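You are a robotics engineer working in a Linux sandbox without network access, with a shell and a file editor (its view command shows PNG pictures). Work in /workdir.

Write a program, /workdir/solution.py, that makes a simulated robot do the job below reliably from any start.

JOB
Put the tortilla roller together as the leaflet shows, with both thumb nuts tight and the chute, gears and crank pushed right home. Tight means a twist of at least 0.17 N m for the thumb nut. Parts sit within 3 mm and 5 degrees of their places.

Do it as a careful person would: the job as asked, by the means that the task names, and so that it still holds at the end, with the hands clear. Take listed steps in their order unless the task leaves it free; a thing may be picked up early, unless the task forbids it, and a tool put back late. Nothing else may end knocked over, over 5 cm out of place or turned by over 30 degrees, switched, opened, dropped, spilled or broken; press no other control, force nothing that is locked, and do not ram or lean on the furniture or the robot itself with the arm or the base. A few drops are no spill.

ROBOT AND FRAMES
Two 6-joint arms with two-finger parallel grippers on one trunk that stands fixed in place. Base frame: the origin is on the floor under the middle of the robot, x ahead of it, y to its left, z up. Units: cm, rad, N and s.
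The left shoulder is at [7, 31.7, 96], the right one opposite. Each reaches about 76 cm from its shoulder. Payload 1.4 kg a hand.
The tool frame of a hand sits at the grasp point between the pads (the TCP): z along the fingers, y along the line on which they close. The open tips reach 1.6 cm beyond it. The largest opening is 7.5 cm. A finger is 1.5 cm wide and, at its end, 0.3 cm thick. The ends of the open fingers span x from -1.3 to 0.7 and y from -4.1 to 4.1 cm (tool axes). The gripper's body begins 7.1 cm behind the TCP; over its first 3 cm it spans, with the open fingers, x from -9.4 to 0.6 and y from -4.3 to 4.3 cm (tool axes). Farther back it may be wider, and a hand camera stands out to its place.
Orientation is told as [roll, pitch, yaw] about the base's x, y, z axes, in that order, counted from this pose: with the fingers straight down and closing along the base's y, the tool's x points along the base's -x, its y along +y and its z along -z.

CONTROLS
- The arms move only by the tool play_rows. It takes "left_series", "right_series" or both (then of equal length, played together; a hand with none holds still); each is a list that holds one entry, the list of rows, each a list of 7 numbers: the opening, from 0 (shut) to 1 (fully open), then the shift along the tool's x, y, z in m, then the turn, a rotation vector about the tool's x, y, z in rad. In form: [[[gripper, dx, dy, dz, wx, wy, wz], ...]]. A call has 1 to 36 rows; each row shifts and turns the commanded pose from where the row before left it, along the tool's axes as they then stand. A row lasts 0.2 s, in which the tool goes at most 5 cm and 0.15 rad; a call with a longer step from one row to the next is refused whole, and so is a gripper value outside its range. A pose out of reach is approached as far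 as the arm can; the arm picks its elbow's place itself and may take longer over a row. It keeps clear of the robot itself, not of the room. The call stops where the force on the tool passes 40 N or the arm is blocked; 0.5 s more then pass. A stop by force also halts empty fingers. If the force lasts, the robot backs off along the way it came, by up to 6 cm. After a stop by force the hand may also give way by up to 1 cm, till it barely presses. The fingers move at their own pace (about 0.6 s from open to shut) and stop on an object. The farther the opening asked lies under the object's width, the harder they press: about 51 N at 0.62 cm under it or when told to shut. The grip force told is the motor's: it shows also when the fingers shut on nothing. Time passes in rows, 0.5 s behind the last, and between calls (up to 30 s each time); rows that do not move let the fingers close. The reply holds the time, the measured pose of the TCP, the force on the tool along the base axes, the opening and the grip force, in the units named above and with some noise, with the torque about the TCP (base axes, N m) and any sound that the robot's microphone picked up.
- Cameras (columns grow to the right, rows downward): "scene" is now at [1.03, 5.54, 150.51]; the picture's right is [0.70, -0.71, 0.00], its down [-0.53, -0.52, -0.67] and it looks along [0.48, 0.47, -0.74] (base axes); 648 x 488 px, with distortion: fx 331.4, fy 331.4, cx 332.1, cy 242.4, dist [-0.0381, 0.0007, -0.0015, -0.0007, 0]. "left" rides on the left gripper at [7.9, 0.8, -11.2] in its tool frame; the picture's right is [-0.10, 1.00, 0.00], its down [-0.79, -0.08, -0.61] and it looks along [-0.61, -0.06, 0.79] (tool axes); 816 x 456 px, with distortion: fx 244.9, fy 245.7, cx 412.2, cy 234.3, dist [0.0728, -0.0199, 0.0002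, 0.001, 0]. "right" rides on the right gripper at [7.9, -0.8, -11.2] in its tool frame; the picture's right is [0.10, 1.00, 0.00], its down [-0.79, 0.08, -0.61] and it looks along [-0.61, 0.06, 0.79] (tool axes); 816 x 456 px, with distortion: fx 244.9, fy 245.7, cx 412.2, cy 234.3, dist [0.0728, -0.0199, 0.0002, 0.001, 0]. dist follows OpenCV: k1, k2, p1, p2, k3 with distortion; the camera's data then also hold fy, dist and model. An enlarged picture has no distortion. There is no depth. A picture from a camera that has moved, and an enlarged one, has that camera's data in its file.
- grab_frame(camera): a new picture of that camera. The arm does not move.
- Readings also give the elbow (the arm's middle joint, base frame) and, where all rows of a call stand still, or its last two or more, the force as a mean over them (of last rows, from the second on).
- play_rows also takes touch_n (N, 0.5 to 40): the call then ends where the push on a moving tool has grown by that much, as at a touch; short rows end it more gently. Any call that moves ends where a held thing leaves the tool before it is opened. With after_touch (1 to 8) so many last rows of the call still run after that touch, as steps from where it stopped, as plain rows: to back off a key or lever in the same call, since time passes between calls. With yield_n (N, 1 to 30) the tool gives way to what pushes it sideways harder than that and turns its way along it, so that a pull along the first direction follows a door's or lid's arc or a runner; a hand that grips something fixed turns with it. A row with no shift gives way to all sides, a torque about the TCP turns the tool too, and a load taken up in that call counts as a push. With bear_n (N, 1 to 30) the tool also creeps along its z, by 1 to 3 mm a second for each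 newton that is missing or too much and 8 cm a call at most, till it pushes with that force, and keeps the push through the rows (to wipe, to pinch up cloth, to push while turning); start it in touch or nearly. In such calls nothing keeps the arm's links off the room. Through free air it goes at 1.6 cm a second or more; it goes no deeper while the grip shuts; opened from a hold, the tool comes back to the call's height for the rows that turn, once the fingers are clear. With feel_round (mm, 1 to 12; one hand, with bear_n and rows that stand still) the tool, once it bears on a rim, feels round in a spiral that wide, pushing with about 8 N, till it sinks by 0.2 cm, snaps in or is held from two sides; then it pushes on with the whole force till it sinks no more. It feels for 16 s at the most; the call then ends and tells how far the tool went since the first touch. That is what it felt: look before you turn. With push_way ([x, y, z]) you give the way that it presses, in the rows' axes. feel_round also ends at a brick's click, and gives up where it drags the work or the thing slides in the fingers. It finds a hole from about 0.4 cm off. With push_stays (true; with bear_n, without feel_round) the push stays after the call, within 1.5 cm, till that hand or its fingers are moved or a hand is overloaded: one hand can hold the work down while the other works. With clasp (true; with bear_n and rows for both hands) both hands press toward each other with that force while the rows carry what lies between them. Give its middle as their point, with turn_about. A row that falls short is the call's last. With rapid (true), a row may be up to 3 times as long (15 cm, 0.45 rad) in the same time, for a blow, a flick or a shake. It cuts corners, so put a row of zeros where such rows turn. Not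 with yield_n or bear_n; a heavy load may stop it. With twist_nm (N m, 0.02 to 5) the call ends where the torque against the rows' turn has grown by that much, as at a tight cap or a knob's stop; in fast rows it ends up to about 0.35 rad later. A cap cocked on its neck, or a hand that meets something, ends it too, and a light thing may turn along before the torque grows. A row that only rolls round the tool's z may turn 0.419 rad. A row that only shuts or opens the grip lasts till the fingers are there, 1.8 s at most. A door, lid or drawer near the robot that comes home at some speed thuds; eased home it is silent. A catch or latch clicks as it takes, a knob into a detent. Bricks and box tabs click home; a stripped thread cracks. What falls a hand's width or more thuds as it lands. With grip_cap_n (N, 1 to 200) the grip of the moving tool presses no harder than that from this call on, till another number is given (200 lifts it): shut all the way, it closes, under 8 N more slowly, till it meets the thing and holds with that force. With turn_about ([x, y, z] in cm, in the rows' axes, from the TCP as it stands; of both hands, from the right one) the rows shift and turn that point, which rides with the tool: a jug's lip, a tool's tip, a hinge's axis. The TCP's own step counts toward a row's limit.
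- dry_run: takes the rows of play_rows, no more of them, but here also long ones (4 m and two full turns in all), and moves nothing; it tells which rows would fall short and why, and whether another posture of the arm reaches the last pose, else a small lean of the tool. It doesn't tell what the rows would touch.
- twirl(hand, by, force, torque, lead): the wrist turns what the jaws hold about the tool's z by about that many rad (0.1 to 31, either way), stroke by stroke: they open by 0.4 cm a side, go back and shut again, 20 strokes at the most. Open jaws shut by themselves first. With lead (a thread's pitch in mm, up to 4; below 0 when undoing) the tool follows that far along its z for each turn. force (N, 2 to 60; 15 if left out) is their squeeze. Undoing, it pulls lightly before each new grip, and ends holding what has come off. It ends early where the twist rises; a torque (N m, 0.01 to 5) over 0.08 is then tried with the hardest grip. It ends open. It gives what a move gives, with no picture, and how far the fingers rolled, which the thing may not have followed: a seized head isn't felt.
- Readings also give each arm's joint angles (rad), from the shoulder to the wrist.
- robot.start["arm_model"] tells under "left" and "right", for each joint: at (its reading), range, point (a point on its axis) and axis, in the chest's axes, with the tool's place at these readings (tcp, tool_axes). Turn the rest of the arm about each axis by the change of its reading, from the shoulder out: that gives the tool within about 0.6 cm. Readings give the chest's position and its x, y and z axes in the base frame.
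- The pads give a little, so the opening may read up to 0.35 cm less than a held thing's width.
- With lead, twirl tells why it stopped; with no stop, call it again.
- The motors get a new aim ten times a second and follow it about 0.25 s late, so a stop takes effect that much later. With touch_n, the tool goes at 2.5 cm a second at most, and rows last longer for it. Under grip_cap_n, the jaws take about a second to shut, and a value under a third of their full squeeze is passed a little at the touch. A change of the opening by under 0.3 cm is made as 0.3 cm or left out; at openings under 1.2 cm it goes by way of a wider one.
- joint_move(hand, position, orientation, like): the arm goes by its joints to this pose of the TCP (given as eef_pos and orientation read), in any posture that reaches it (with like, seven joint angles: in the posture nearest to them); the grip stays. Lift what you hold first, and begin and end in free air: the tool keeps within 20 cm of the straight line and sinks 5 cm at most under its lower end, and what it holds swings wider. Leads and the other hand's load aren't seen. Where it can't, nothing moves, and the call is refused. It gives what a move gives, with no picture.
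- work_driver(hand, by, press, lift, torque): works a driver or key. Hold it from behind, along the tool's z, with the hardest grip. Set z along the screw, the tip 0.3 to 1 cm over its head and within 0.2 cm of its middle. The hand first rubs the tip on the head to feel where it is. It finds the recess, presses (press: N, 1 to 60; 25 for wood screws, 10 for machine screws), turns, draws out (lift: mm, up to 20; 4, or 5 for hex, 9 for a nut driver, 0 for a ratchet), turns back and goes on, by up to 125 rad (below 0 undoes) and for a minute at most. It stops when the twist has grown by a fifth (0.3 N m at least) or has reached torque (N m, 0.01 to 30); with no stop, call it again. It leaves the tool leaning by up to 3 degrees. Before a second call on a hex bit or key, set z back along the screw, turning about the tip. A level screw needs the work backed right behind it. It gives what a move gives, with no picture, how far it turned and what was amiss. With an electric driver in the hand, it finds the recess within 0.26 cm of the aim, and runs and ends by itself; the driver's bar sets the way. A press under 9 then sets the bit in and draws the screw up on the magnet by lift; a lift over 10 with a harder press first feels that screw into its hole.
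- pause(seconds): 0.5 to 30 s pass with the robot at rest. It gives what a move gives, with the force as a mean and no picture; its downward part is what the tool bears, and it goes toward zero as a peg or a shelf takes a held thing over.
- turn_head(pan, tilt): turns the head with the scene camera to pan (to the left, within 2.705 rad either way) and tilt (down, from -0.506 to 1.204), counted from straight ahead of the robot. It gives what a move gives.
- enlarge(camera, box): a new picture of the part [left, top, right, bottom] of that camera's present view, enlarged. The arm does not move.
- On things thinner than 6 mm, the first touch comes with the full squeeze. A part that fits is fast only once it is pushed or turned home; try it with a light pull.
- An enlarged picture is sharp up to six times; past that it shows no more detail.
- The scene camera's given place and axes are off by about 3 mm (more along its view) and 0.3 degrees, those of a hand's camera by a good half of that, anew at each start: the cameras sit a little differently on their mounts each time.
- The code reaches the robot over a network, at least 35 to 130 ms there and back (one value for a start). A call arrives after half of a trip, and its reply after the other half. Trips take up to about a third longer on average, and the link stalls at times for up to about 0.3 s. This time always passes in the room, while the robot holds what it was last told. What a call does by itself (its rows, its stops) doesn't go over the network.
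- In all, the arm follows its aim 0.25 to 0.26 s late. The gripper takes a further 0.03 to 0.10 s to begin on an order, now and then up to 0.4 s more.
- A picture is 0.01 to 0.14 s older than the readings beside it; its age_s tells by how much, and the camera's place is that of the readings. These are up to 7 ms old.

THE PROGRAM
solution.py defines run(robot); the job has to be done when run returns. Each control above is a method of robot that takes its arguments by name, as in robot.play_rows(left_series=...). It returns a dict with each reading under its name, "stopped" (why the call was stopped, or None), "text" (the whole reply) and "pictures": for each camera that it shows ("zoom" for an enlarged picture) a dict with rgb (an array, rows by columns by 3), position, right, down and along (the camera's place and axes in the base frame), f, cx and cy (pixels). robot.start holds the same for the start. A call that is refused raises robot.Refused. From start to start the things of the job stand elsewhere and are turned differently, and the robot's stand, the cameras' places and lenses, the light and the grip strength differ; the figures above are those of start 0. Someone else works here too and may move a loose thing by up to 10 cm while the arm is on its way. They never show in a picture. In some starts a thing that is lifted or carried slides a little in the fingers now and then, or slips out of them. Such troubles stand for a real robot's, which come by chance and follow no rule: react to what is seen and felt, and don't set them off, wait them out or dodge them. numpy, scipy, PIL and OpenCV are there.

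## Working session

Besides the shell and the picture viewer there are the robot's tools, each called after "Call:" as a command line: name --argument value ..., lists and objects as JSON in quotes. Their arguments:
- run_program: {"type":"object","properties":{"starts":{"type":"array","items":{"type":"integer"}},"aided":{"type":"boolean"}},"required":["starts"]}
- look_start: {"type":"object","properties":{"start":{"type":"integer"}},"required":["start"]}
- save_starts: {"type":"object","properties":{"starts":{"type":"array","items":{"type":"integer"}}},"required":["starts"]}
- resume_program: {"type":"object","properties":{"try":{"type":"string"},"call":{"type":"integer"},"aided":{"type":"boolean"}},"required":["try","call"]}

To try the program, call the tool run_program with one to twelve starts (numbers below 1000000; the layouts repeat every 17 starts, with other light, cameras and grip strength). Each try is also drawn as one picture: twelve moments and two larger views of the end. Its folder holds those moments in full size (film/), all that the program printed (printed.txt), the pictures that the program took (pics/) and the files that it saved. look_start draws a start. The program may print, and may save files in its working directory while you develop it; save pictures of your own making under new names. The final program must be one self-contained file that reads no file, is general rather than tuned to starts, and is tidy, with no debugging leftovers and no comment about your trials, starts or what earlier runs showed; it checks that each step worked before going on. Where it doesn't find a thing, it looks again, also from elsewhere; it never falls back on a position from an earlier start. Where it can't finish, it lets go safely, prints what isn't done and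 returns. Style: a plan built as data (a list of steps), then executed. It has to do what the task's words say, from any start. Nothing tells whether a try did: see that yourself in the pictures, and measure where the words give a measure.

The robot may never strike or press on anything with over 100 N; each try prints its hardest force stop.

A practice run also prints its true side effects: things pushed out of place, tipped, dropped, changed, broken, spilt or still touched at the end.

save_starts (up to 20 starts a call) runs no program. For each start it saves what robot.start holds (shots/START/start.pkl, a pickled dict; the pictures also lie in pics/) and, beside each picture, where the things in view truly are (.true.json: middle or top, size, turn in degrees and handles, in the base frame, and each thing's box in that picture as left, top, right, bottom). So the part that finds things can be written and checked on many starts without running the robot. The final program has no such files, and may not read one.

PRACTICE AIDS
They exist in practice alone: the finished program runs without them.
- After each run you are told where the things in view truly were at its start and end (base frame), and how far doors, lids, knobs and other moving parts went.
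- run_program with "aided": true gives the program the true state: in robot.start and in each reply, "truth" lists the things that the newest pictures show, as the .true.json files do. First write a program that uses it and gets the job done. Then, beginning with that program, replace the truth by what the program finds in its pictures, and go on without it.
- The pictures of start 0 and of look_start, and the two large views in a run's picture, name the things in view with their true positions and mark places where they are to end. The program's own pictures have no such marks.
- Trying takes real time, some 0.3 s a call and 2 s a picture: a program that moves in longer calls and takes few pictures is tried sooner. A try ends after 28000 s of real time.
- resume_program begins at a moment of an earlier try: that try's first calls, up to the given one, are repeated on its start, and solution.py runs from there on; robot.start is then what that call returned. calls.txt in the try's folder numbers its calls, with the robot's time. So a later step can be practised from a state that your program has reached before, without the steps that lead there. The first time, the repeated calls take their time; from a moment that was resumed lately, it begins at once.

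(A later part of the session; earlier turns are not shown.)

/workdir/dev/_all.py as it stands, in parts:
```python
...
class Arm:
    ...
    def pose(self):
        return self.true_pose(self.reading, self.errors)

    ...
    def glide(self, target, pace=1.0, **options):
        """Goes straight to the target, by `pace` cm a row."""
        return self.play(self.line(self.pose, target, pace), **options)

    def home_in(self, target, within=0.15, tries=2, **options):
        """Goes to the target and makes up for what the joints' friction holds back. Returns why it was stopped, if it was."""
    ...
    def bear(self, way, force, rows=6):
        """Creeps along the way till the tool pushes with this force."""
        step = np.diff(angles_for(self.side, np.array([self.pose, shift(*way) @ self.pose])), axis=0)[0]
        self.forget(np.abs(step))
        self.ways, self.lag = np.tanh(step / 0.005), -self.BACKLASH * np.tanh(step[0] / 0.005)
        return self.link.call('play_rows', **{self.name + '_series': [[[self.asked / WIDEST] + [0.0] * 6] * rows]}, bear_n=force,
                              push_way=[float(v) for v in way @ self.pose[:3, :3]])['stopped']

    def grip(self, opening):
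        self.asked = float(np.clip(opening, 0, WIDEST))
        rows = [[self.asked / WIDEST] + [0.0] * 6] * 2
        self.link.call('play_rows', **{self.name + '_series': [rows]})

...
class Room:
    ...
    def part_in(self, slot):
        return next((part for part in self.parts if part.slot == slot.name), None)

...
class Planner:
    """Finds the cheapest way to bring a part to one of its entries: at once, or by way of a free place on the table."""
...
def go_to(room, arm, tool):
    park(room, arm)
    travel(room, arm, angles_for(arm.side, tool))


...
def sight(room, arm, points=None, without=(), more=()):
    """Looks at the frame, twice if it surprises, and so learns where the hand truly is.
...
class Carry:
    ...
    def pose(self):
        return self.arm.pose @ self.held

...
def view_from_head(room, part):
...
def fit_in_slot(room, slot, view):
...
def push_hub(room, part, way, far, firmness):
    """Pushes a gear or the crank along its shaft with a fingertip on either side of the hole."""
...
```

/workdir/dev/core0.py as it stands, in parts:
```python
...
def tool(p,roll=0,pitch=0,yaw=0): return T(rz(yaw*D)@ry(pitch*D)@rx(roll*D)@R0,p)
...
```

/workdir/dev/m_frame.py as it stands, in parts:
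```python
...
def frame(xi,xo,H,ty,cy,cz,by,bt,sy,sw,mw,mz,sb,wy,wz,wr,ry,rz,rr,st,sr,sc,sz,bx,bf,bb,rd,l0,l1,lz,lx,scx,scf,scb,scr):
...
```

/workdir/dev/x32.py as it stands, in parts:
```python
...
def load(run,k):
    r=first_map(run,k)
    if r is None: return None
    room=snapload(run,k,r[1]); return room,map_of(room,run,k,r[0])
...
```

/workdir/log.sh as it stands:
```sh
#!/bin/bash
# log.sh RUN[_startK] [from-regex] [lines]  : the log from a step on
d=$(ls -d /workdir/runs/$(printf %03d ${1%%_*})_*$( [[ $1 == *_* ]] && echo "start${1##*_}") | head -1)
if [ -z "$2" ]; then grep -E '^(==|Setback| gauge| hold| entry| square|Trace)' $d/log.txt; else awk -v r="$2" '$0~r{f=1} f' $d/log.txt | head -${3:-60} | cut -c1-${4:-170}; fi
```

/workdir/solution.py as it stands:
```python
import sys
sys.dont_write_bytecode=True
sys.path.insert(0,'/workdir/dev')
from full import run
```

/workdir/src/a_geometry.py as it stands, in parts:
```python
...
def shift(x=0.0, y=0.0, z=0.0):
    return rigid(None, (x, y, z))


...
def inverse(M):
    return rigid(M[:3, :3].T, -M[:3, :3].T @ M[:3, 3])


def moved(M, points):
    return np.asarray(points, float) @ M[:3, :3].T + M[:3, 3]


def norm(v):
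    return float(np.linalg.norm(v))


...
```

Call:
run_program --starts '[63,70,72,74,75,76,77,78,79,80]'

```text
start 63: the program ran to its end; ended at 1413 s after 1172 calls; force stops 0; side effects: none; picture: runs/061_start63/film.png
truly, at the start (base frame, cm): tortilla chute middle [64.8, -1.2, 76.9], turned 89.0 degrees; plain roller middle [58.9, 48.5, 76.8], turned -90.0 degrees; forming roller middle [51.7, 47.9, 76.8], turned -90.0 degrees; bearing bar middle [55.4, 29.5, 75.0], turned 95.0 degrees; bearing bar middle [47.3, -1.8, 75.0], turned -66.0 degrees; roller gear middle [44.3, 51.6, 76.8], turned -90.0 degrees; roller gear middle [38.9, 27.9, 76.1], turned -15.0 degrees; roller crank middle [41.5, -14.5, 75.1], turned -100.0 degrees; dough hopper middle [60.3, -18.0, 77.9], turned 174.0 degrees; thumb nut middle [40.7, 20.3, 74.8], turned 138.0 degrees; thumb nut middle [38.2, 11.9, 74.8], turned -59.0 degrees; drying board middle [51.5, 48.1, 74.7], turned -90.0 degrees
truly, at the end (base frame, cm): tortilla chute middle [58.5, 17.8, 78.1], turned -90.0 degrees; plain roller middle [61.6, 18.2, 83.5], turned -90.0 degrees; forming roller middle [57.4, 17.8, 83.5], turned -90.0 degrees; bearing bar middle [59.5, 10.1, 85.2], turned 93.0 degrees; bearing bar middle [59.5, 25.8, 85.2], turned -90.0 degrees; roller gear middle [57.4, 27.6, 83.4], turned 90.0 degrees; roller gear middle [61.6, 27.5, 83.4], turned 90.0 degrees; roller crank middle [60.6, 6.0, 84.4], turned -88.0 degrees; dough hopper middle [59.5, 18.1, 87.1], turned -90.0 degrees; thumb nut middle [59.5, 25.8, 87.0], turned 59.0 degrees; thumb nut middle [59.5, 10.2, 87.0], turned 123.0 degrees; drying board middle [51.6, 48.1, 74.7], turned -90.0 degrees
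== end (call 1170, t=1412, real 2162)
undone 0

start 70: the program ran to its end; ended at 1268 s after 1023 calls; force stops 0; side effects: none; picture: runs/061_start70/film.png
truly, at the start (base frame, cm): tortilla chute middle [53.6, -9.5, 76.9], turned 94.0 degrees; plain roller middle [65.6, 35.8, 76.0], turned -77.0 degrees; forming roller middle [43.8, 34.6, 76.8], turned -84.0 degrees; bearing bar middle [41.7, -3.7, 75.0], turned -5.0 degrees; bearing bar middle [44.9, -33.2, 75.0], turned -145.0 degrees; roller gear middle [35.8, 50.7, 76.1], turned 1.0 degrees; roller gear middle [35.5, 39.8, 76.8], turned -19.0 degrees; roller crank middle [38.2, -17.8, 75.1], turned -98.0 degrees; dough hopper middle [65.8, -27.7, 77.9], turned 169.0 degrees; thumb nut middle [39.8, 18.6, 74.8], turned 95.0 degrees; thumb nut middle [40.8, 5.1, 74.8], turned 139.0 degrees; drying board middle [43.5, 34.8, 74.7], turned -84.0 degrees
truly, at the end (base frame, cm): tortilla chute middle [53.4, 7.8, 78.1], turned -90.0 degrees; plain roller middle [56.6, 8.2, 83.5], turned -90.0 degrees; forming roller middle [52.4, 7.8, 83.5], turned -90.0 degrees; bearing bar middle [54.5, 15.8, 85.2], turned 90.0 degrees; bearing bar middle [54.5, 0.2, 85.2], turned -91.0 degrees; roller gear middle [52.4, 17.5, 83.4], turned 90.0 degrees; roller gear middle [56.6, 17.5, 83.4], turned 90.0 degrees; roller crank middle [55.5, -3.9, 84.4], turned -90.0 degrees; dough hopper middle [54.6, 8.0, 87.1], turned -90.0 degrees; thumb nut middle [54.5, 15.8, 87.0], turned 116.0 degrees; thumb nut middle [54.5, 0.2, 87.0], turned 76.0 degrees; drying board middle [43.5, 34.8, 74.7], turned -84.0 degrees
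== end (call 1021, t=1268, real 2083)
undone 0

start 72: the program ran to its end; ended at 1102 s after 890 calls; force stops 1, the hardest at 48 N; side effects: none; picture: runs/061_start72/film.png
truly, at the start (base frame, cm): tortilla chute middle [57.0, -10.9, 76.9], turned -78.0 degrees; plain roller middle [60.1, 36.4, 76.8], turned -77.0 degrees; forming roller middle [53.2, 34.3, 76.8], turned -77.0 degrees; bearing bar middle [35.6, 17.8, 75.0], turned -171.0 degrees; bearing bar middle [37.9, -11.1, 75.0], turned 47.0 degrees; roller gear middle [44.2, 52.5, 76.1], turned -1.0 degrees; roller gear middle [45.5, 34.9, 76.8], turned 70.0 degrees; roller crank middle [40.3, -20.3, 75.1], turned -81.0 degrees; dough hopper middle [62.4, -29.6, 77.9], turned 179.0 degrees; thumb nut middle [37.2, 6.4, 74.8], turned -78.0 degrees; thumb nut middle [38.1, 2.0, 74.8], turned -18.0 degrees; drying board middle [52.9, 34.5, 74.7], turned -77.0 degrees
truly, at the end (base frame, cm): tortilla chute middle [53.5, 7.8, 78.1], turned -90.0 degrees; plain roller middle [56.6, 8.3, 83.5], turned -90.0 degrees; forming roller middle [52.4, 7.9, 83.5], turned -90.0 degrees; bearing bar middle [54.5, 15.8, 85.2], turned -90.0 degrees; bearing bar middle [54.5, 0.3, 85.2], turned 90.0 degrees; roller gear middle [52.4, 17.5, 83.4], turned -90.0 degrees; roller gear middle [56.6, 17.5, 83.4], turned 90.0 degrees; roller crank middle [55.5, -3.9, 84.4], turned -89.0 degrees; dough hopper middle [54.6, 8.1, 87.1], turned -90.0 degrees; thumb nut middle [54.5, 15.8, 87.0], turned -32.0 degrees; thumb nut middle [54.5, 0.2, 87.0], turned -147.0 degrees; drying board middle [53.0, 34.5, 74.7], turned -77.0 degrees
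== end (call 888, t=1102, real 1877)
undone 0

start 74: the program ran to its end; ended at 1424 s after 1179 calls; force stops 0; side effects: none; picture: runs/061_start74/film.png
truly, at the start (base frame, cm): tortilla chute middle [57.4, -18.9, 76.9], turned 64.0 degrees; plain roller middle [66.6, 30.7, 76.8], turned -87.0 degrees; forming roller middle [59.4, 29.8, 76.8], turned -87.0 degrees; bearing bar middle [36.7, -9.7, 75.0], turned -93.0 degrees; bearing bar middle [38.0, 20.9, 75.0], turned 53.0 degrees; roller gear middle [51.8, 33.1, 76.8], turned -87.0 degrees; roller gear middle [52.2, 26.2, 76.8], turned -87.0 degrees; roller crank middle [38.8, -19.1, 75.1], turned -97.0 degrees; dough hopper middle [41.9, -37.2, 77.9], turned -180.0 degrees; thumb nut middle [37.0, 2.7, 74.8], turned 35.0 degrees; thumb nut middle [36.0, -5.2, 74.8], turned -46.0 degrees; drying board middle [59.2, 30.0, 74.7], turned -87.0 degrees
truly, at the end (base frame, cm): tortilla chute middle [53.4, 2.9, 78.1], turned -90.0 degrees; plain roller middle [56.6, 3.2, 83.5], turned -90.0 degrees; forming roller middle [52.4, 2.9, 83.5], turned -90.0 degrees; bearing bar middle [54.5, -4.8, 85.2], turned -92.0 degrees; bearing bar middle [54.5, 10.8, 85.2], turned 90.0 degrees; roller gear middle [52.4, 12.5, 83.4], turned 90.0 degrees; roller gear middle [56.7, 12.5, 83.4], turned -90.0 degrees; roller crank middle [55.5, -8.9, 84.4], turned -91.0 degrees; dough hopper middle [54.6, 3.0, 87.1], turned -90.0 degrees; thumb nut middle [54.5, 10.8, 87.0], turned -9.0 degrees; thumb nut middle [54.5, -4.8, 87.0], turned -153.0 degrees
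Setback at "start a thumb nut on the left stud": the nut is not where it was.
== end (call 1177, t=1423, real 2374)
undone 0

start 75: the program ran to its end; ended at 1163 s after 895 calls; force stops 0; side effects: none; picture: runs/061_start75/film.png
truly, at the start (base frame, cm): tortilla chute middle [55.4, -14.8, 76.9], turned -94.0 degrees; plain roller middle [75.9, 40.2, 76.0], turned 111.0 degrees; forming roller middle [56.0, 29.6, 76.8], turned -77.0 degrees; bearing bar middle [36.9, 15.2, 75.0], turned 140.0 degrees; bearing bar middle [42.8, -12.0, 75.0], turned -34.0 degrees; roller gear middle [36.4, 28.0, 76.0], turned 69.0 degrees; roller gear middle [49.6, 24.7, 76.8], turned -77.0 degrees; roller crank middle [42.7, -30.2, 75.1], turned -77.0 degrees; dough hopper middle [58.2, -32.9, 77.9], turned 78.0 degrees; thumb nut middle [41.6, 4.8, 74.8], turned -101.0 degrees; thumb nut middle [38.6, -0.6, 74.8], turned -127.0 degrees; drying board middle [55.8, 29.7, 74.7], turned -77.0 degrees
truly, at the end (base frame, cm): tortilla chute middle [53.4, 2.8, 78.1], turned -90.0 degrees; plain roller middle [56.6, 3.3, 83.5], turned -90.0 degrees; forming roller middle [52.4, 2.8, 83.5], turned -90.0 degrees; bearing bar middle [54.5, 10.8, 85.2], turned 90.0 degrees; bearing bar middle [54.5, -4.7, 85.2], turned -90.0 degrees; roller gear middle [52.4, 12.6, 83.4], turned -90.0 degrees; roller gear middle [56.5, 12.5, 83.4], turned -90.0 degrees; roller crank middle [55.5, -8.9, 84.4], turned -90.0 degrees; dough hopper middle [54.6, 3.0, 87.1], turned 90.0 degrees; thumb nut middle [54.5, -4.8, 87.0], turned -42.0 degrees; thumb nut middle [54.5, 10.8, 87.0], turned -130.0 degrees; drying board middle [55.8, 29.7, 74.7], turned -77.0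 degrees
== end (call 893, t=1162, real 1887)
undone 0

start 76: the program ran to its end; ended at 1228 s after 951 calls; force stops 0; side effects: none; picture: runs/061_start76/film.png
truly, at the start (base frame, cm): tortilla chute middle [59.6, -10.2, 76.9], turned 124.0 degrees; plain roller middle [71.1, 27.2, 76.0], turned 83.0 degrees; forming roller middle [51.5, 32.5, 76.8], turned -79.0 degrees; bearing bar middle [33.3, 6.2, 75.0], turned 153.0 degrees; bearing bar middle [43.1, -0.7, 75.0], turned 45.0 degrees; roller gear middle [43.6, 34.7, 76.8], turned -79.0 degrees; roller gear middle [45.8, 22.3, 76.8], turned 105.0 degrees; roller crank middle [42.3, -9.4, 75.1], turned -84.0 degrees; dough hopper middle [58.2, -30.5, 77.9], turned -136.0 degrees; thumb nut middle [34.9, 13.5, 74.8], turned 149.0 degrees; thumb nut middle [40.9, 6.8, 74.8], turned -167.0 degrees; drying board middle [51.3, 32.6, 74.7], turned -79.0 degrees
truly, at the end (base frame, cm): tortilla chute middle [53.4, 7.8, 78.1], turned -90.0 degrees; plain roller middle [56.6, 8.3, 83.5], turned -90.0 degrees; forming roller middle [52.4, 7.9, 83.5], turned -90.0 degrees; bearing bar middle [54.5, 15.8, 85.2], turned -90.0 degrees; bearing bar middle [54.5, 0.3, 85.2], turned 89.0 degrees; roller gear middle [52.4, 17.5, 83.4], turned 90.0 degrees; roller gear middle [56.6, 17.5, 83.4], turned 90.0 degrees; roller crank middle [55.5, -3.8, 84.4], turned -89.0 degrees; dough hopper middle [54.6, 8.0, 87.1], turned -90.0 degrees; thumb nut middle [54.5, 15.8, 87.0], turned 65.0 degrees; thumb nut middle [54.5, 0.2, 87.0], turned 130.0 degrees; drying board middle [51.3, 32.6, 74.7], turned -79.0 degrees
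Setback at "set the chute on the base": the chute is not held well.
== end (call 949, t=1228, real 1953)
undone 0

start 77: the program ran to its end; ended at 1319 s after 1120 calls; force stops 0; side effects: none; picture: runs/061_start77/film.png
truly, at the start (base frame, cm): tortilla chute middle [62.7, -9.8, 76.9], turned -173.0 degrees; plain roller middle [56.3, 40.9, 76.8], turned -89.0 degrees; forming roller middle [49.6, 34.6, 76.8], turned -88.0 degrees; bearing bar middle [37.8, 2.6, 75.0], turned 57.0 degrees; bearing bar middle [36.1, -23.7, 75.0], turned -48.0 degrees; roller gear middle [34.9, 45.1, 76.0], turned 76.0 degrees; roller gear middle [42.3, 31.1, 76.8], turned -88.0 degrees; roller crank middle [37.2, -14.0, 75.1], turned -74.0 degrees; dough hopper middle [61.6, -28.9, 77.9], turned 106.0 degrees; thumb nut middle [39.0, 19.8, 74.8], turned 134.0 degrees; thumb nut middle [40.7, 12.3, 74.8], turned 152.0 degrees; drying board middle [49.4, 34.8, 74.7], turned -88.0 degrees
truly, at the end (base frame, cm): tortilla chute middle [53.4, 8.0, 78.1], turned -89.0 degrees; plain roller middle [56.6, 8.2, 83.5], turned -90.0 degrees; forming roller middle [52.4, 7.8, 83.5], turned -90.0 degrees; bearing bar middle [54.5, 15.8, 85.2], turned 90.0 degrees; bearing bar middle [54.5, 0.3, 85.2], turned -91.0 degrees; roller gear middle [52.4, 17.5, 83.4], turned -90.0 degrees; roller gear middle [56.6, 17.5, 83.4], turned -90.0 degrees; roller crank middle [55.5, -3.9, 84.4], turned -89.0 degrees; dough hopper middle [54.6, 8.0, 87.1], turned 90.0 degrees; thumb nut middle [54.5, 15.8, 87.0], turned 157.0 degrees; thumb nut middle [54.5, 0.2, 87.0], turned 90.0 degrees; drying board middle [49.4, 34.8, 74.7], turned -88.0 degrees
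== end (call 1118, t=1318, real 2100)
undone 0

start 78: the program ran to its end; ended at 1286 s after 1158 calls; force stops 0; side effects: none; picture: runs/061_start78/film.png
truly, at the start (base frame, cm): tortilla chute middle [57.5, -11.4, 76.9], turned -79.0 degrees; plain roller middle [69.9, 33.0, 76.0], turned -102.0 degrees; forming roller middle [44.8, 36.7, 76.8], turned -80.0 degrees; bearing bar middle [32.3, -1.8, 75.0], turned 171.0 degrees; bearing bar middle [38.1, -3.6, 75.0], turned 170.0 degrees; roller gear middle [37.1, 36.8, 76.8], turned -90.0 degrees; roller gear middle [38.0, 32.2, 76.8], turned -80.0 degrees; roller crank middle [40.8, -20.4, 75.1], turned -61.0 degrees; dough hopper middle [57.9, -28.5, 77.9], turned 87.0 degrees; thumb nut middle [36.5, 14.5, 74.8], turned 12.0 degrees; thumb nut middle [37.5, 4.4, 74.8], turned 103.0 degrees; drying board middle [44.5, 36.8, 74.7], turned -80.0 degrees
truly, at the end (base frame, cm): tortilla chute middle [53.5, 7.8, 78.1], turned -90.0 degrees; plain roller middle [56.6, 8.3, 83.5], turned -90.0 degrees; forming roller middle [52.4, 7.9, 83.5], turned -90.0 degrees; bearing bar middle [54.5, 0.3, 85.2], turned -91.0 degrees; bearing bar middle [54.5, 15.8, 85.2], turned -91.0 degrees; roller gear middle [52.3, 17.5, 83.4], turned 89.0 degrees; roller gear middle [56.6, 17.5, 83.4], turned 90.0 degrees; roller crank middle [55.5, -3.9, 84.4], turned -89.0 degrees; dough hopper middle [54.6, 8.0, 87.1], turned 90.0 degrees; thumb nut middle [54.5, 15.8, 87.0], turned -59.0 degrees; thumb nut middle [54.5, 0.2, 87.0], turned -28.0 degrees; drying board middle [44.6, 37.2, 74.7], turned -81.0 degrees
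Setback at "start a thumb nut on the right stud": the nut is not where it was.
== end (call 1156, t=1286, real 2124)
undone 0

start 79: the program ran to its end; ended at 1320 s after 1142 calls; force stops 0; side effects: none; picture: runs/061_start79/film.png
truly, at the start (base frame, cm): tortilla chute middle [60.9, -9.0, 76.9], turned 85.0 degrees; plain roller middle [58.6, 39.5, 76.8], turned -82.0 degrees; forming roller middle [51.5, 38.1, 76.8], turned -82.0 degrees; bearing bar middle [46.8, -7.8, 75.0], turned -100.0 degrees; bearing bar middle [36.7, -2.5, 75.0], turned -33.0 degrees; roller gear middle [44.3, 36.1, 76.8], turned -55.0 degrees; roller gear middle [44.1, 30.1, 76.8], turned 170.0 degrees; roller crank middle [43.5, -23.8, 75.1], turned -62.0 degrees; dough hopper middle [63.1, -27.0, 77.9], turned 62.0 degrees; thumb nut middle [45.2, 22.0, 74.8], turned -28.0 degrees; thumb nut middle [36.6, 18.5, 74.8], turned 60.0 degrees; drying board middle [51.2, 38.3, 74.7], turned -82.0 degrees
truly, at the end (base frame, cm): tortilla chute middle [53.4, 7.9, 78.1], turned -89.0 degrees; plain roller middle [56.6, 8.2, 83.5], turned -90.0 degrees; forming roller middle [52.4, 7.9, 83.5], turned -90.0 degrees; bearing bar middle [54.5, 15.8, 85.2], turned -91.0 degrees; bearing bar middle [54.5, 0.1, 85.2], turned 90.0 degrees; roller gear middle [52.4, 17.5, 83.4], turned 89.0 degrees; roller gear middle [56.6, 17.5, 83.4], turned -90.0 degrees; roller crank middle [55.5, -4.1, 84.4], turned -91.0 degrees; dough hopper middle [54.6, 8.0, 87.1], turned 90.0 degrees; thumb nut middle [54.5, 15.8, 87.0], turned -4.0 degrees; thumb nut middle [54.5, 0.2, 87.0], turned -13.0 degrees; drying board middle [51.3, 38.3, 74.7], turned -82.0 degrees
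== end (call 1140, t=1319, real 2070)
undone 0

start 80: the program ran to its end; ended at 1518 s after 1363 calls; force stops 1, the hardest at 40 N; side effects: none; picture: runs/061_start80/film.png
truly, at the start (base frame, cm): tortilla chute middle [64.8, -1.2, 76.9], turned 89.0 degrees; plain roller middle [58.9, 48.5, 76.8], turned -90.0 degrees; forming roller middle [51.7, 47.9, 76.8], turned -90.0 degrees; bearing bar middle [55.4, 29.5, 75.0], turned 95.0 degrees; bearing bar middle [47.3, -1.8, 75.0], turned -66.0 degrees; roller gear middle [44.3, 51.6, 76.8], turned -90.0 degrees; roller gear middle [38.9, 27.9, 76.1], turned -15.0 degrees; roller crank middle [41.5, -14.5, 75.1], turned -100.0 degrees; dough hopper middle [60.3, -18.0, 77.9], turned 174.0 degrees; thumb nut middle [40.7, 20.3, 74.8], turned 138.0 degrees; thumb nut middle [38.2, 11.9, 74.8], turned -59.0 degrees; drying board middle [51.5, 48.1, 74.7], turned -90.0 degrees
truly, at the end (base frame, cm): tortilla chute middle [58.4, 17.9, 78.1], turned -90.0 degrees; plain roller middle [61.6, 18.2, 83.5], turned -90.0 degrees; forming roller middle [57.4, 17.7, 83.5], turned -90.0 degrees; bearing bar middle [59.5, 10.1, 85.2], turned 92.0 degrees; bearing bar middle [59.5, 25.8, 85.2], turned -92.0 degrees; roller gear middle [57.4, 27.6, 83.4], turned 90.0 degrees; roller gear middle [61.6, 27.4, 83.4], turned 88.0 degrees; roller crank middle [60.6, 6.1, 84.4], turned -88.0 degrees; dough hopper middle [59.5, 18.1, 87.1], turned -90.0 degrees; thumb nut middle [59.5, 10.2, 87.0], turned 62.0 degrees; thumb nut middle [59.5, 25.8, 87.0], turned 175.0 degrees; drying board middle [51.6, 48.1, 74.7], turned -90.0 degrees
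Setback at "put a bearing bar on the right wall": the bar is not where it was.
== end (call 1361, t=1518, real 2404)
undone 0
```

```bash
cd /workdir; for k in 72 80 75; do echo "--- $k"; grep -E "^==|NOTE|force" runs/061_start$k/log.txt | grep -v "^   call.*f=\[.*\] tq=.* g=[0-9.]* *$" | cut -c1-230; done | head -120
```

```text
--- 72
== find the frame (call 0, t=0, real 0)
== find the parts (call 7, t=9, real 16)
== learn where the hands truly are (call 14, t=39, real 119)
== find what the head could not see (call 73, t=97, real 226)
== clear the way for the chute (call 74, t=103, real 230)
== set the chute on the base (call 74, t=103, real 230)
== push the chute home (call 104, t=148, real 309)
   call114 left {'touch_n': 15} p=[47.97, 7.58, 77.96] f=[-2.1, 0.1, 4.0] tq=[0.06, 0.04, 0.04] o=0.0 g=39.4 stopped in row 17 (left hand): the force on the tool changed by as muc 
== lay the plain roller in the rear slots (call 117, t=172, real 337)
== lay the forming roller in the front slots (call 159, t=216, real 421)
== put a bearing bar on the left wall (call 193, t=254, real 490)
== put a bearing bar on the right wall (call 240, t=302, real 582)
== start a thumb nut on the left stud (call 264, t=336, real 634)
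== tighten the left thumb nut (call 293, t=372, real 695)
== start a thumb nut on the right stud (call 385, t=532, real 966)
== tighten the right thumb nut (call 423, t=574, real 1042)
   call535 right {'rapid': True, 'twist_nm': 0.294} p=[52.79, -1.25, 87.34] f=[-3.9, -4.3, 0.6] tq=[0.14, 0.02, -0.01] o=0.0 g=41.2 stopped in row 9 (right hand): the force on the tool passed its limit  
== put a gear on the plain roller (call 559, t=787, real 1380)
== push the rear gear home (call 620, t=848, real 1462)
== put a gear on the forming roller (call 631, t=867, real 1482)
== push the front gear home (call 678, t=918, real 1558)
== put the crank on the forming roller (call 691, t=937, real 1581)
   call796 right {'touch_n': 9} p=[51.62, -2.54, 84.04] f=[1.0, 0.5, -0.1] tq=[0.02, 0.04, -0.03] o=2.02 g=53.0 stopped in row 7 (right hand): the force on the tool changed by as muc 
== push the crank home (call 811, t=1027, real 1761)
== see that the rear gear is still home (call 830, t=1052, real 1793)
== see that the front gear is still home (call 831, t=1052, real 1795)
== see that the crank is still home (call 832, t=1052, real 1796)
== set the hopper on the rods (call 833, t=1052, real 1799)
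== end (call 888, t=1102, real 1877)
--- 80
== find the frame (call 0, t=0, real 1)
== find the parts (call 7, t=8, real 21)
== learn where the hands truly are (call 14, t=41, real 142)
== find what the head could not see (call 83, t=103, real 239)
== clear the way for the chute (call 84, t=109, real 245)
== set the chute on the base (call 138, t=200, real 414)
== push the chute home (call 236, t=301, real 583)
   call246 left {'touch_n': 15} p=[52.53, 18.07, 77.69] f=[-1.9, 0.5, 3.3] tq=[0.04, 0.1, 0.01] o=0.0 g=38.0 stopped in row 17 (left hand): the force on the tool changed by as muc 
== lay the plain roller in the rear slots (call 249, t=324, real 609)
== lay the forming roller in the front slots (call 318, t=382, real 720)
   call397 left {} p=[57.03, 18.33, 85.25] f=[1.2, 0.5, -5.0] tq=[0.31, 0.52, 0.21] o=4.67 g=0.2 stopped in row 7 (left hand): the force on the tool passed its limit a 
== put a bearing bar on the left wall (call 437, t=474, real 911)
   call489 left {'touch_n': 9} p=[59.09, 25.83, 87.05] f=[2.8, 0.0, 4.3] tq=[0.03, 0.1, 0.02] o=1.7 g=50.2 stopped in row 7 (left hand): the force on the tool changed by as much 
   call495 left {'touch_n': 9} p=[59.05, 25.91, 87.05] f=[2.1, -0.9, 2.6] tq=[0.0, 0.05, 0.02] o=1.7 g=49.5 stopped in row 5 (left hand): the force on the tool changed by as much 
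== put a bearing bar on the right wall (call 510, t=537, real 1032)
== put a bearing bar on the right wall AFTER SETBACK (call 551, t=603, real 1146)
== start a thumb nut on the left stud (call 628, t=678, real 1264)
== tighten the left thumb nut (call 686, t=728, real 1340)
== start a thumb nut on the right stud (call 761, t=886, real 1522)
== tighten the right thumb nut (call 820, t=939, real 1618)
== put a gear on the plain roller (call 885, t=1083, real 1796)
== push the rear gear home (call 955, t=1144, real 1889)
== put a gear on the forming roller (call 966, t=1162, real 1906)
   call1086 left {'touch_n': 9} p=[56.35, 29.78, 83.36] f=[-0.8, 2.7, 0.1] tq=[0.03, 0.04, 0.08] o=3.98 g=49.9 stopped in row 4 (left hand): the force on the tool changed by as much 
== push the front gear home (call 1165, t=1310, real 2152)
== put the crank on the forming roller (call 1184, t=1332, real 2181)
   call1264 right {'touch_n': 9} p=[57.49, 6.01, 82.49] f=[-0.1, -0.3, 1.6] tq=[0.05, -0.01, 0.03] o=2.03 g=50.0 stopped in row 7 (right hand): the force on the tool changed by as muc 
== push the crank home (call 1273, t=1431, real 2294)
== see that the rear gear is still home (call 1293, t=1459, real 2326)
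== see that the front gear is still home (call 1294, t=1459, real 2328)
== see that the crank is still home (call 1295, t=1459, real 2330)
== set the hopper on the rods (call 1296, t=1459, real 2332)
   call1351 right {'touch_n': 9} p=[55.53, 17.05, 88.89] f=[2.8, 2.2, 0.1] tq=[-0.11, 0.09, 0.01] o=0.22 g=50.0 stopped in row 6 (right hand): the force on the tool changed by as muc 
== end (call 1361, t=1518, real 2404)
--- 75
== find the frame (call 0, t=0, real 1)
== find the parts (call 7, t=8, real 19)
== learn where the hands truly are (call 14, t=41, real 139)
== find what the head could not see (call 57, t=89, real 212)
== clear the way for the chute (call 58, t=94, real 216)
== set the chute on the base (call 86, t=145, real 318)
== push the chute home (call 134, t=200, real 415)
   call141 left {'touch_n': 15} p=[47.66, 1.39, 79.39] f=[-2.0, 0.5, 4.6] tq=[0.04, 0.12, -0.02] o=0.0 g=44.7 stopped in row 18 (left hand): the force on the tool changed by as muc 
== lay the plain roller in the rear slots (call 144, t=222, real 443)
== lay the forming roller in the front slots (call 204, t=307, real 589)
== put a bearing bar on the left wall (call 244, t=348, real 665)
   call270 left {'touch_n': 9} p=[54.34, 9.97, 87.67] f=[1.1, -0.8, 0.8] tq=[0.01, 0.01, 0.01] o=1.71 g=57.7 stopped in row 6 (left hand): the force on the tool changed by as much 
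== put a bearing bar on the right wall (call 285, t=389, real 740)
== start a thumb nut on the left stud (call 323, t=428, real 805)
== tighten the left thumb nut (call 346, t=462, real 868)
== start a thumb nut on the right stud (call 444, t=635, real 1135)
== tighten the right thumb nut (call 480, t=676, real 1206)
== put a gear on the plain roller (call 566, t=835, real 1395)
== push the rear gear home (call 602, t=878, real 1456)
== put a gear on the forming roller (call 615, t=897, real 1481)
== push the front gear home (call 674, t=964, real 1574)
== put the crank on the forming roller (call 683, t=980, real 1603)
== push the crank home (call 800, t=1079, real 1756)
== see that the rear gear is still home (call 813, t=1100, real 1780)
== see that the front gear is still home (call 814, t=1100, real 1782)
== see that the crank is still home (call 815, t=1100, real 1784)
== set the hopper on the rods (call 816, t=1100, real 1786)
== end (call 893, t=1162, real 1887)
```

```bash
cd /workdir; python - <<'F'
import json
d=json.load(open('shots/1/pics/000_scene.true.json'))
print(d.keys())
for k,v in d.items():
    if k=='things':
        for t in v: print({a:b for a,b in t.items() if a!='box'})
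    else: print(k,v)
F
ls; ls notes* 2>/dev/null
```

```text
dict_keys(['time_s', 'things'])
time_s 0.0
{'name': 'tortilla chute', 'centre': [59.4, -10.7, 76.9], 'size': [13.4, 14.5, 5.8], 'yaw': -92.0, 'tilt': 0, 'foot_top_z': [74.0, 79.8]}
{'name': 'plain roller', 'centre': [64.6, 35.9, 76.8], 'size': [20.6, 4.0, 4.0], 'yaw': -87.0, 'tilt': 6, 'foot_top_z': [74.6, 79.0]}
{'name': 'forming roller', 'centre': [57.4, 35.1, 76.8], 'size': [21.6, 4.0, 4.0], 'yaw': -87.0, 'tilt': 6, 'foot_top_z': [74.6, 79.0]}
{'name': 'bearing bar', 'centre': [69.0, 6.9, 75.0], 'size': [1.8, 8.0, 2.0], 'yaw': -161.0, 'tilt': 0, 'foot_top_z': [74.0, 76.0]}
{'name': 'bearing bar', 'centre': [36.7, 12.9, 75.0], 'size': [1.8, 8.0, 2.0], 'yaw': -118.0, 'tilt': 0, 'foot_top_z': [74.0, 76.0]}
{'name': 'roller gear', 'centre': [47.0, 42.5, 76.8], 'size': [1.6, 4.0, 4.0], 'yaw': -55.0, 'tilt': 0, 'foot_top_z': [74.8, 78.8]}
{'name': 'roller gear', 'centre': [36.5, 26.2, 76.0], 'size': [1.6, 4.0, 4.0], 'yaw': -37.0, 'tilt': 0, 'foot_top_z': [74.0, 78.0]}
{'name': 'roller crank', 'centre': [38.6, -25.3, 75.1], 'size': [6.6, 2.2, 8.8], 'yaw': -92.0, 'tilt': 90, 'foot_top_z': [74.0, 76.2]}
{'name': 'dough hopper', 'centre': [54.3, -29.0, 77.9], 'size': [12.8, 12.8, 7.8], 'yaw': -119.0, 'tilt': 0, 'foot_top_z': [74.0, 81.8]}
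{'name': 'thumb nut', 'centre': [37.8, 6.0, 74.8], 'size': [2.3, 2.3, 1.6], 'yaw': -88.0, 'tilt': 0, 'foot_top_z': [74.0, 75.6]}
{'name': 'thumb nut', 'centre': [41.1, -8.3, 74.8], 'size': [2.3, 2.3, 1.6], 'yaw': 109.0, 'tilt': 0, 'foot_top_z': [74.0, 75.6]}
{'name': 'drying board', 'centre': [57.2, 35.3, 74.7], 'size': [23.0, 20.4, 1.4], 'yaw': -87.0, 'tilt': 0, 'foot_top_z': [74.0, 75.4]}
build.sh
dev
fits.sh
good_60.py
log.sh
mk.sh
mock.sh
montage.py
pics
runs
shots
solution.py
src
start0
sub.py
tile.py
truths.py
```

```bash
cd /workdir; for k in 80 63 75; do echo "--- $k"; grep -E "^==|gauge" runs/061_start$k/log.txt | sed -n '/put a gear on the plain/,$p' | cut -c1-100; done; ./log.sh 061_80 "== push the front gear" 45 190
```

```text
--- 80
== put a gear on the plain roller (call 885, t=1083, real 1796)
 gauge rear square -0.03
== push the rear gear home (call 955, t=1144, real 1889)
 gauge rear square -0.09
== put a gear on the forming roller (call 966, t=1162, real 1906)
 gauge front square 0.40
== push the front gear home (call 1165, t=1310, real 2152)
 gauge front square 0.09
== put the crank on the forming roller (call 1184, t=1332, real 2181)
 gauge right square 0.14
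== push the crank home (call 1273, t=1431, real 2294)
 gauge right square 0.10
== see that the rear gear is still home (call 1293, t=1459, real 2326)
 gauge rear square -0.06
== see that the front gear is still home (call 1294, t=1459, real 2328)
 gauge front square 0.11
== see that the crank is still home (call 1295, t=1459, real 2330)
 gauge right square 0.10
== set the hopper on the rods (call 1296, t=1459, real 2332)
 gauge rods 0.09
== end (call 1361, t=1518, real 2404)
--- 63
== put a gear on the plain roller (call 812, t=1032, real 1648)
 gauge rear square 0.02
== push the rear gear home (call 872, t=1090, real 1735)
 gauge rear square -0.00
== put a gear on the forming roller (call 884, t=1109, real 1757)
 gauge front square 0.10
== push the front gear home (call 968, t=1185, real 1867)
 gauge front square 0.05
== put the crank on the forming roller (call 980, t=1204, real 1886)
 gauge right square 0.20
== push the crank home (call 1084, t=1310, real 2029)
 gauge right square 0.14
== see that the rear gear is still home (call 1104, t=1337, real 2063)
 gauge rear square -0.01
== see that the front gear is still home (call 1105, t=1337, real 2065)
 gauge front square 0.06
== see that the crank is still home (call 1106, t=1337, real 2067)
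 gauge right square 0.14
 gauge right square 0.15
== set the hopper on the rods (call 1127, t=1367, real 2098)
 gauge rods 0.09
== end (call 1170, t=1412, real 2162)
--- 75
== put a gear on the plain roller (call 566, t=835, real 1395)
 gauge rear square 0.07
== push the rear gear home (call 602, t=878, real 1456)
 gauge rear square 0.05
== put a gear on the forming roller (call 615, t=897, real 1481)
 gauge front square 0.05
== push the front gear home (call 674, t=964, real 1574)
 gauge front square 0.03
== put the crank on the forming roller (call 683, t=980, real 1603)
 gauge right square 0.11
== push the crank home (call 800, t=1079, real 1756)
 gauge right square -0.02
== see that the rear gear is still home (call 813, t=1100, real 1780)
 gauge rear square 0.05
== see that the front gear is still home (call 814, t=1100, real 1782)
 gauge front square 0.09
== see that the crank is still home (call 815, t=1100, real 1784)
 gauge right square -0.02
== set the hopper on the rods (call 816, t=1100, real 1786)
 gauge rods 0.10
== end (call 893, t=1162, real 1887)ls: cannot access '/workdir/runs/049_*start80': No such file or directory
awk: fatal: cannot open file `/log.txt' for reading: No such file or directory
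```

```bash
cd /workdir; sed -i 's/printf %03d ${1%%_\*}/printf %03d $((10#${1%%_*}))/' log.sh; cat dev/x12.py | cut -c1-260; grep -l "x12" runs/*/solution.py; for d in $(grep -l "x12" runs/*/solution.py); do head -60 $(dirname $d)/printed.txt | cut -c1-200; done
```

```text
from run import *
def push_pose(room,a,part,face,inward):
    F=room.frame; best=None; obs=room.obstacles(a,[part]+[p for p in room.parts if p.kind in(PLAIN,FORMING)])
    for tilt in np.arange(-70,71,5)*DEG:
      for lean in (10,20,30,40):
        z=rotation(F[:3,0]*tilt)@-Z; R=np.array([inward,np.cross(z,inward),z]).T
        T=rigid(R,face)@turn(Y,lean*DEG)@shift(-.6,0,-1.45)
        q=angles_for(a.side,np.array([shift(*inward*d)@T for d in(-1.2,-.3,.8)])); s=a.slack(q).min()
        g=clearance(a,q,1.5,obs).min()
        c=.12/s+.25/(g+.12)+lean/100 if s>.05 and g>.05 else 99
        if best is None or c<best[0]: best=(c,T,tilt/DEG,lean,g)
    print('push',best[0],best[2:]); return best[1]
@guarded
def run(robot):
    room=unsnap(robot,20,'gear'); F=room.frame; a=room.arms[0]; g=room.parts[6]; R=room.parts[1].pose; inward=F[:3,0]; VERB[0]=1
    a.glide(shift(*-inward*3+Z*2)@a.pose); a.grip(1.5)
    def see():
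        v=sight(room,a); v=a.look(g.corners(1.)); v.blocked_by+=room.sights([g])+[(FRAME,F)]
        g.pose=Fit(GEAR.shape,g.pose,[v],leeway(g.pose,(.3,.02,.02),(.03,.003,.003),g.pose)).pose; print('gear',(inverse(F)@g.pose)[:3,3])
    T=push_pose(room,a,g,moved(R,(-10.8,0,0)),inward)
    travel(room,a,angles_for(a.side,shift(*inward*-2.2)@T)); see(); a.home_in(shift(*inward*-.6)@T,.1)
    for n in (3,6,10,16,24,32):
        a.bear(inward,n,8); print(n,(inverse(F)@a.pose@shift(.6,0,1.45))[:3,3]); see()
    a.bear(inward,1,6); a.glide(shift(*inward*-2.5)@a.pose); see()
    park(room,a); snap(room,'gear')
```

```bash
cd /workdir; ls runs | head -40 | tr '\n' ' '; echo; grep -l "^push " runs/*/printed.txt; for f in $(grep -l "^push " runs/*/printed.txt); do grep -v "fit#" $f | head -50 | cut -c1-170; done
```

```text
045_start0 045_start11 045_start12 045_start13 045_start3 045_start5 045_start6 045_start9 046_start1 047_start1 047_start10 047_start14 047_start15 047_start16 047_start2 047_start4 047_start7 047_start8 048_start10 049_start17 049_start18 049_start20 049_start21 049_start22 049_start23 049_start25 049_start26 049_start27 050_start20 051_start20 052_start20 053_start19 053_start24 053_start28 053_start29 053_start30 053_start31 053_start32 053_start33 053_start34 
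```

```bash
cd /workdir; cat > dev/t_home.py <<'F'
def where(slot):
    part=room.part_in(slot); view=view_from_head(room,part); f=fit_in_slot(room,slot,view)
    return moved(inverse(room.frame),f.pose[:3,3]).round(2), round(f.match,2)
def report(tag,slots):
    P('##',tag,[(s.name,*where(s)) for s in slots])
report('start',[BASE,REAR,FRONT,REAR_SQUARE,FRONT_SQUARE,RIGHT_SQUARE])
for slot in (REAR_SQUARE,FRONT_SQUARE,RIGHT_SQUARE):
    part,way=room.part_in(slot),-room.frame[:3,:3]@slot.out
    push_hub(room,part,way,0.1,4.5)
    report('hard push '+slot.name,[slot,slot.shaft])
for slot in (RIGHT_SQUARE,REAR_SQUARE):
    part,way=room.part_in(slot),room.frame[:3,:3]@slot.out
    try:
        hold=Planner(room,part,slot.entries(part.pose)).hold(room.hands)
        arm=hold.arm; tool=part.pose@hold.same@hold.grip
        arm.grip(hold.width+1.2); go_to(room,arm,tool@shift(z=-3)); sight(room,arm); arm.home_in(tool@shift(z=-1.5)); sight(room,arm); arm.home_in(tool,0.1); arm.grip(0)
        for n in (2,4,7,10,15):
            arm.bear(way,n,3); P('## pull',slot.name,n,moved(inverse(room.frame),arm.pose[:3,3]).round(2),arm.force,arm.opening)
            if norm((arm.pose-tool)[:3,3])>0.9: break
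        arm.bear(way,1,2); arm.grip(hold.width+1); arm.glide(arm.pose@shift(z=-3))
        report('pulled '+slot.name,[slot,slot.shaft])
    except Trouble as e: P('##',e)
F
echo '{"setbacks":3,"verb":1,"cap":2600,"test":"t_home.py"}' > dev/opt.json
```

```text
(no output)
```

Call:
resume_program --try "061_start75" --call 816

```text
start 75: the program ran to its end; ended at 1207 s after 81 calls; force stops 0; side effects: none; picture: runs/062_start75/film.png
truly, at the start (base frame, cm): tortilla chute middle [55.4, -14.8, 76.9], turned -94.0 degrees; plain roller middle [75.9, 40.2, 76.0], turned 111.0 degrees; forming roller middle [56.0, 29.6, 76.8], turned -77.0 degrees; bearing bar middle [36.9, 15.2, 75.0], turned 140.0 degrees; bearing bar middle [42.8, -12.0, 75.0], turned -34.0 degrees; roller gear middle [36.4, 28.0, 76.0], turned 69.0 degrees; roller gear middle [49.6, 24.7, 76.8], turned -77.0 degrees; roller crank middle [42.7, -30.2, 75.1], turned -77.0 degrees; dough hopper middle [58.2, -32.9, 77.9], turned 78.0 degrees; thumb nut middle [41.6, 4.8, 74.8], turned -101.0 degrees; thumb nut middle [38.6, -0.6, 74.8], turned -127.0 degrees; drying board middle [55.8, 29.7, 74.7], turned -77.0 degrees
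truly, at the end (base frame, cm): tortilla chute middle [53.4, 2.8, 78.1], turned -90.0 degrees; plain roller middle [56.6, 3.3, 83.5], turned -90.0 degrees; forming roller middle [52.4, 2.8, 83.5], turned -90.0 degrees; bearing bar middle [54.5, 10.8, 85.2], turned 90.0 degrees; bearing bar middle [54.5, -4.7, 85.2], turned -90.0 degrees; roller gear middle [52.4, 12.5, 83.4], turned -90.0 degrees; roller gear middle [56.6, 12.5, 83.4], turned -91.0 degrees; roller crank middle [63.2, -18.3, 75.1], turned 25.0 degrees; dough hopper middle [58.2, -32.9, 77.9], turned 78.0 degrees; thumb nut middle [54.5, -4.8, 87.0], turned -42.0 degrees; thumb nut middle [54.5, 10.8, 87.0], turned -129.0 degrees; drying board middle [55.8, 29.7, 74.7], turned -77.0 degrees
time 1102.8 /workdir/runs/061_start75/snap_1100.2.pkl
resumed from /workdir/runs/061_start75/snap_1100.2.pkl
== end (call 895, t=1204, real 1067)
undone 1
```

```bash
cd /workdir; grep -v "fit#" runs/062_start75/log.txt | cut -c1-330 | grep -E "##|bear|grip|hold"
```

```text
## start [('base', array([ 0.19, -1.18,  1.28]), 0.75), ('rear', array([ 0.06,  2.15, 10.11]), 0.79), ('front', array([-0.01, -2.25,  9.61]), 0.79), ('rear square', array([-9.5 ,  2.01,  9.42]), 0.8), ('front square', array([-9.55, -2.15,  9.45]), 0.8), ('right square', array([ 8.6 , -2.12,  9.48]), 0.83)]
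   call832 left {'bear_n': 26.0} p=[57.45, 12.04, 83.86] f=[-9.0, 26.8, 2.5] tq=[0.0, 0.03, -0.16] o=1.4 g=0.5  
   call833 left {'bear_n': 1} p=[57.63, 12.54, 83.78] f=[7.7, 3.6, -3.4] tq=[-0.05, -0.03, 0.11] o=1.4 g=0.3  
## hard push rear square [('rear square', array([-9.5 ,  2.01,  9.42]), 0.81), ('rear', array([ 0.06,  2.16, 10.1 ]), 0.79)]
   call843 left {'bear_n': 26.0} p=[52.46, 12.61, 83.58] f=[-8.6, 22.4, 4.4] tq=[-0.15, 0.02, 0.02] o=1.36 g=0.2  
   call844 left {'bear_n': 1} p=[52.43, 13.17, 83.56] f=[3.6, 3.9, -3.2] tq=[0.0, -0.01, 0.17] o=1.36 g=0.1  
## hard push front square [('front square', array([-9.5 , -2.14,  9.48]), 0.81), ('front', array([-0.  , -2.23,  9.58]), 0.79)]
   call857 right {'bear_n': 26.0} p=[54.35, -7.0, 82.26] f=[-2.2, -19.8, 0.3] tq=[0.23, -0.02, 0.03] o=1.5 g=0.1  
   call858 right {'bear_n': 1} p=[54.28, -7.48, 82.47] f=[6.0, -2.6, -1.1] tq=[0.02, 0.16, -0.18] o=1.5 g=0.6  
## hard push right square [('right square', array([ 8.62, -2.13,  9.48]), 0.83), ('front', array([ 0.01, -2.25,  9.63]), 0.77)]
 hold crank right cost=30.1 w=2.1 p=[12.4  4.  12.1] z=[-0.5   0.26 -0.83] y=[-0.   -0.96 -0.3 ]
  grip 2.06
   call885 right {'bear_n': 2} p=[58.6, -9.88, 85.85] f=[4.6, 2.8, 0.8] tq=[-0.16, 0.08, -0.22] o=2.06 g=58.5  
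## pull right square 2 [12.5   4.09 12.11] [4.6 2.8 0.8] 2.06
   call886 right {'bear_n': 4} p=[58.63, -10.03, 85.84] f=[3.1, 3.3, -0.6] tq=[-0.2, -0.03, -0.21] o=2.06 g=57.8  
## pull right square 4 [12.65  4.12 12.1 ] [ 3.1  3.3 -0.6] 2.06
   call887 right {'bear_n': 7} p=[58.64, -10.2, 85.82] f=[3.6, 5.1, -0.8] tq=[-0.25, -0.04, -0.35] o=2.06 g=58.1  
## pull right square 7 [12.82  4.13 12.08] [ 3.6  5.1 -0.8] 2.06
   call888 right {'bear_n': 10} p=[58.64, -10.37, 85.88] f=[4.0, 5.9, -0.3] tq=[-0.15, -0.01, -0.42] o=2.06 g=57.7  
## pull right square 10 [12.99  4.13 12.13] [ 4.   5.9 -0.3] 2.06
   call889 right {'bear_n': 15} p=[58.49, -11.97, 85.87] f=[3.8, 0.9, 1.3] tq=[0.08, 0.11, -0.04] o=2.06 g=58.0  
## pull right square 15 [14.61  3.99 12.12] [3.8 0.9 1.3] 2.06
   call890 right {'bear_n': 1} p=[58.46, -12.61, 85.7] f=[0.1, 0.7, 0.8] tq=[0.01, -0.02, 0.0] o=2.06 g=58.3  
## pulled right square [('right square', array([ 8.38, -2.12,  9.48]), 0.21), ('front', array([ 0.06, -2.11,  9.53]), 0.78)]
## no hand can put the gear in its place
```

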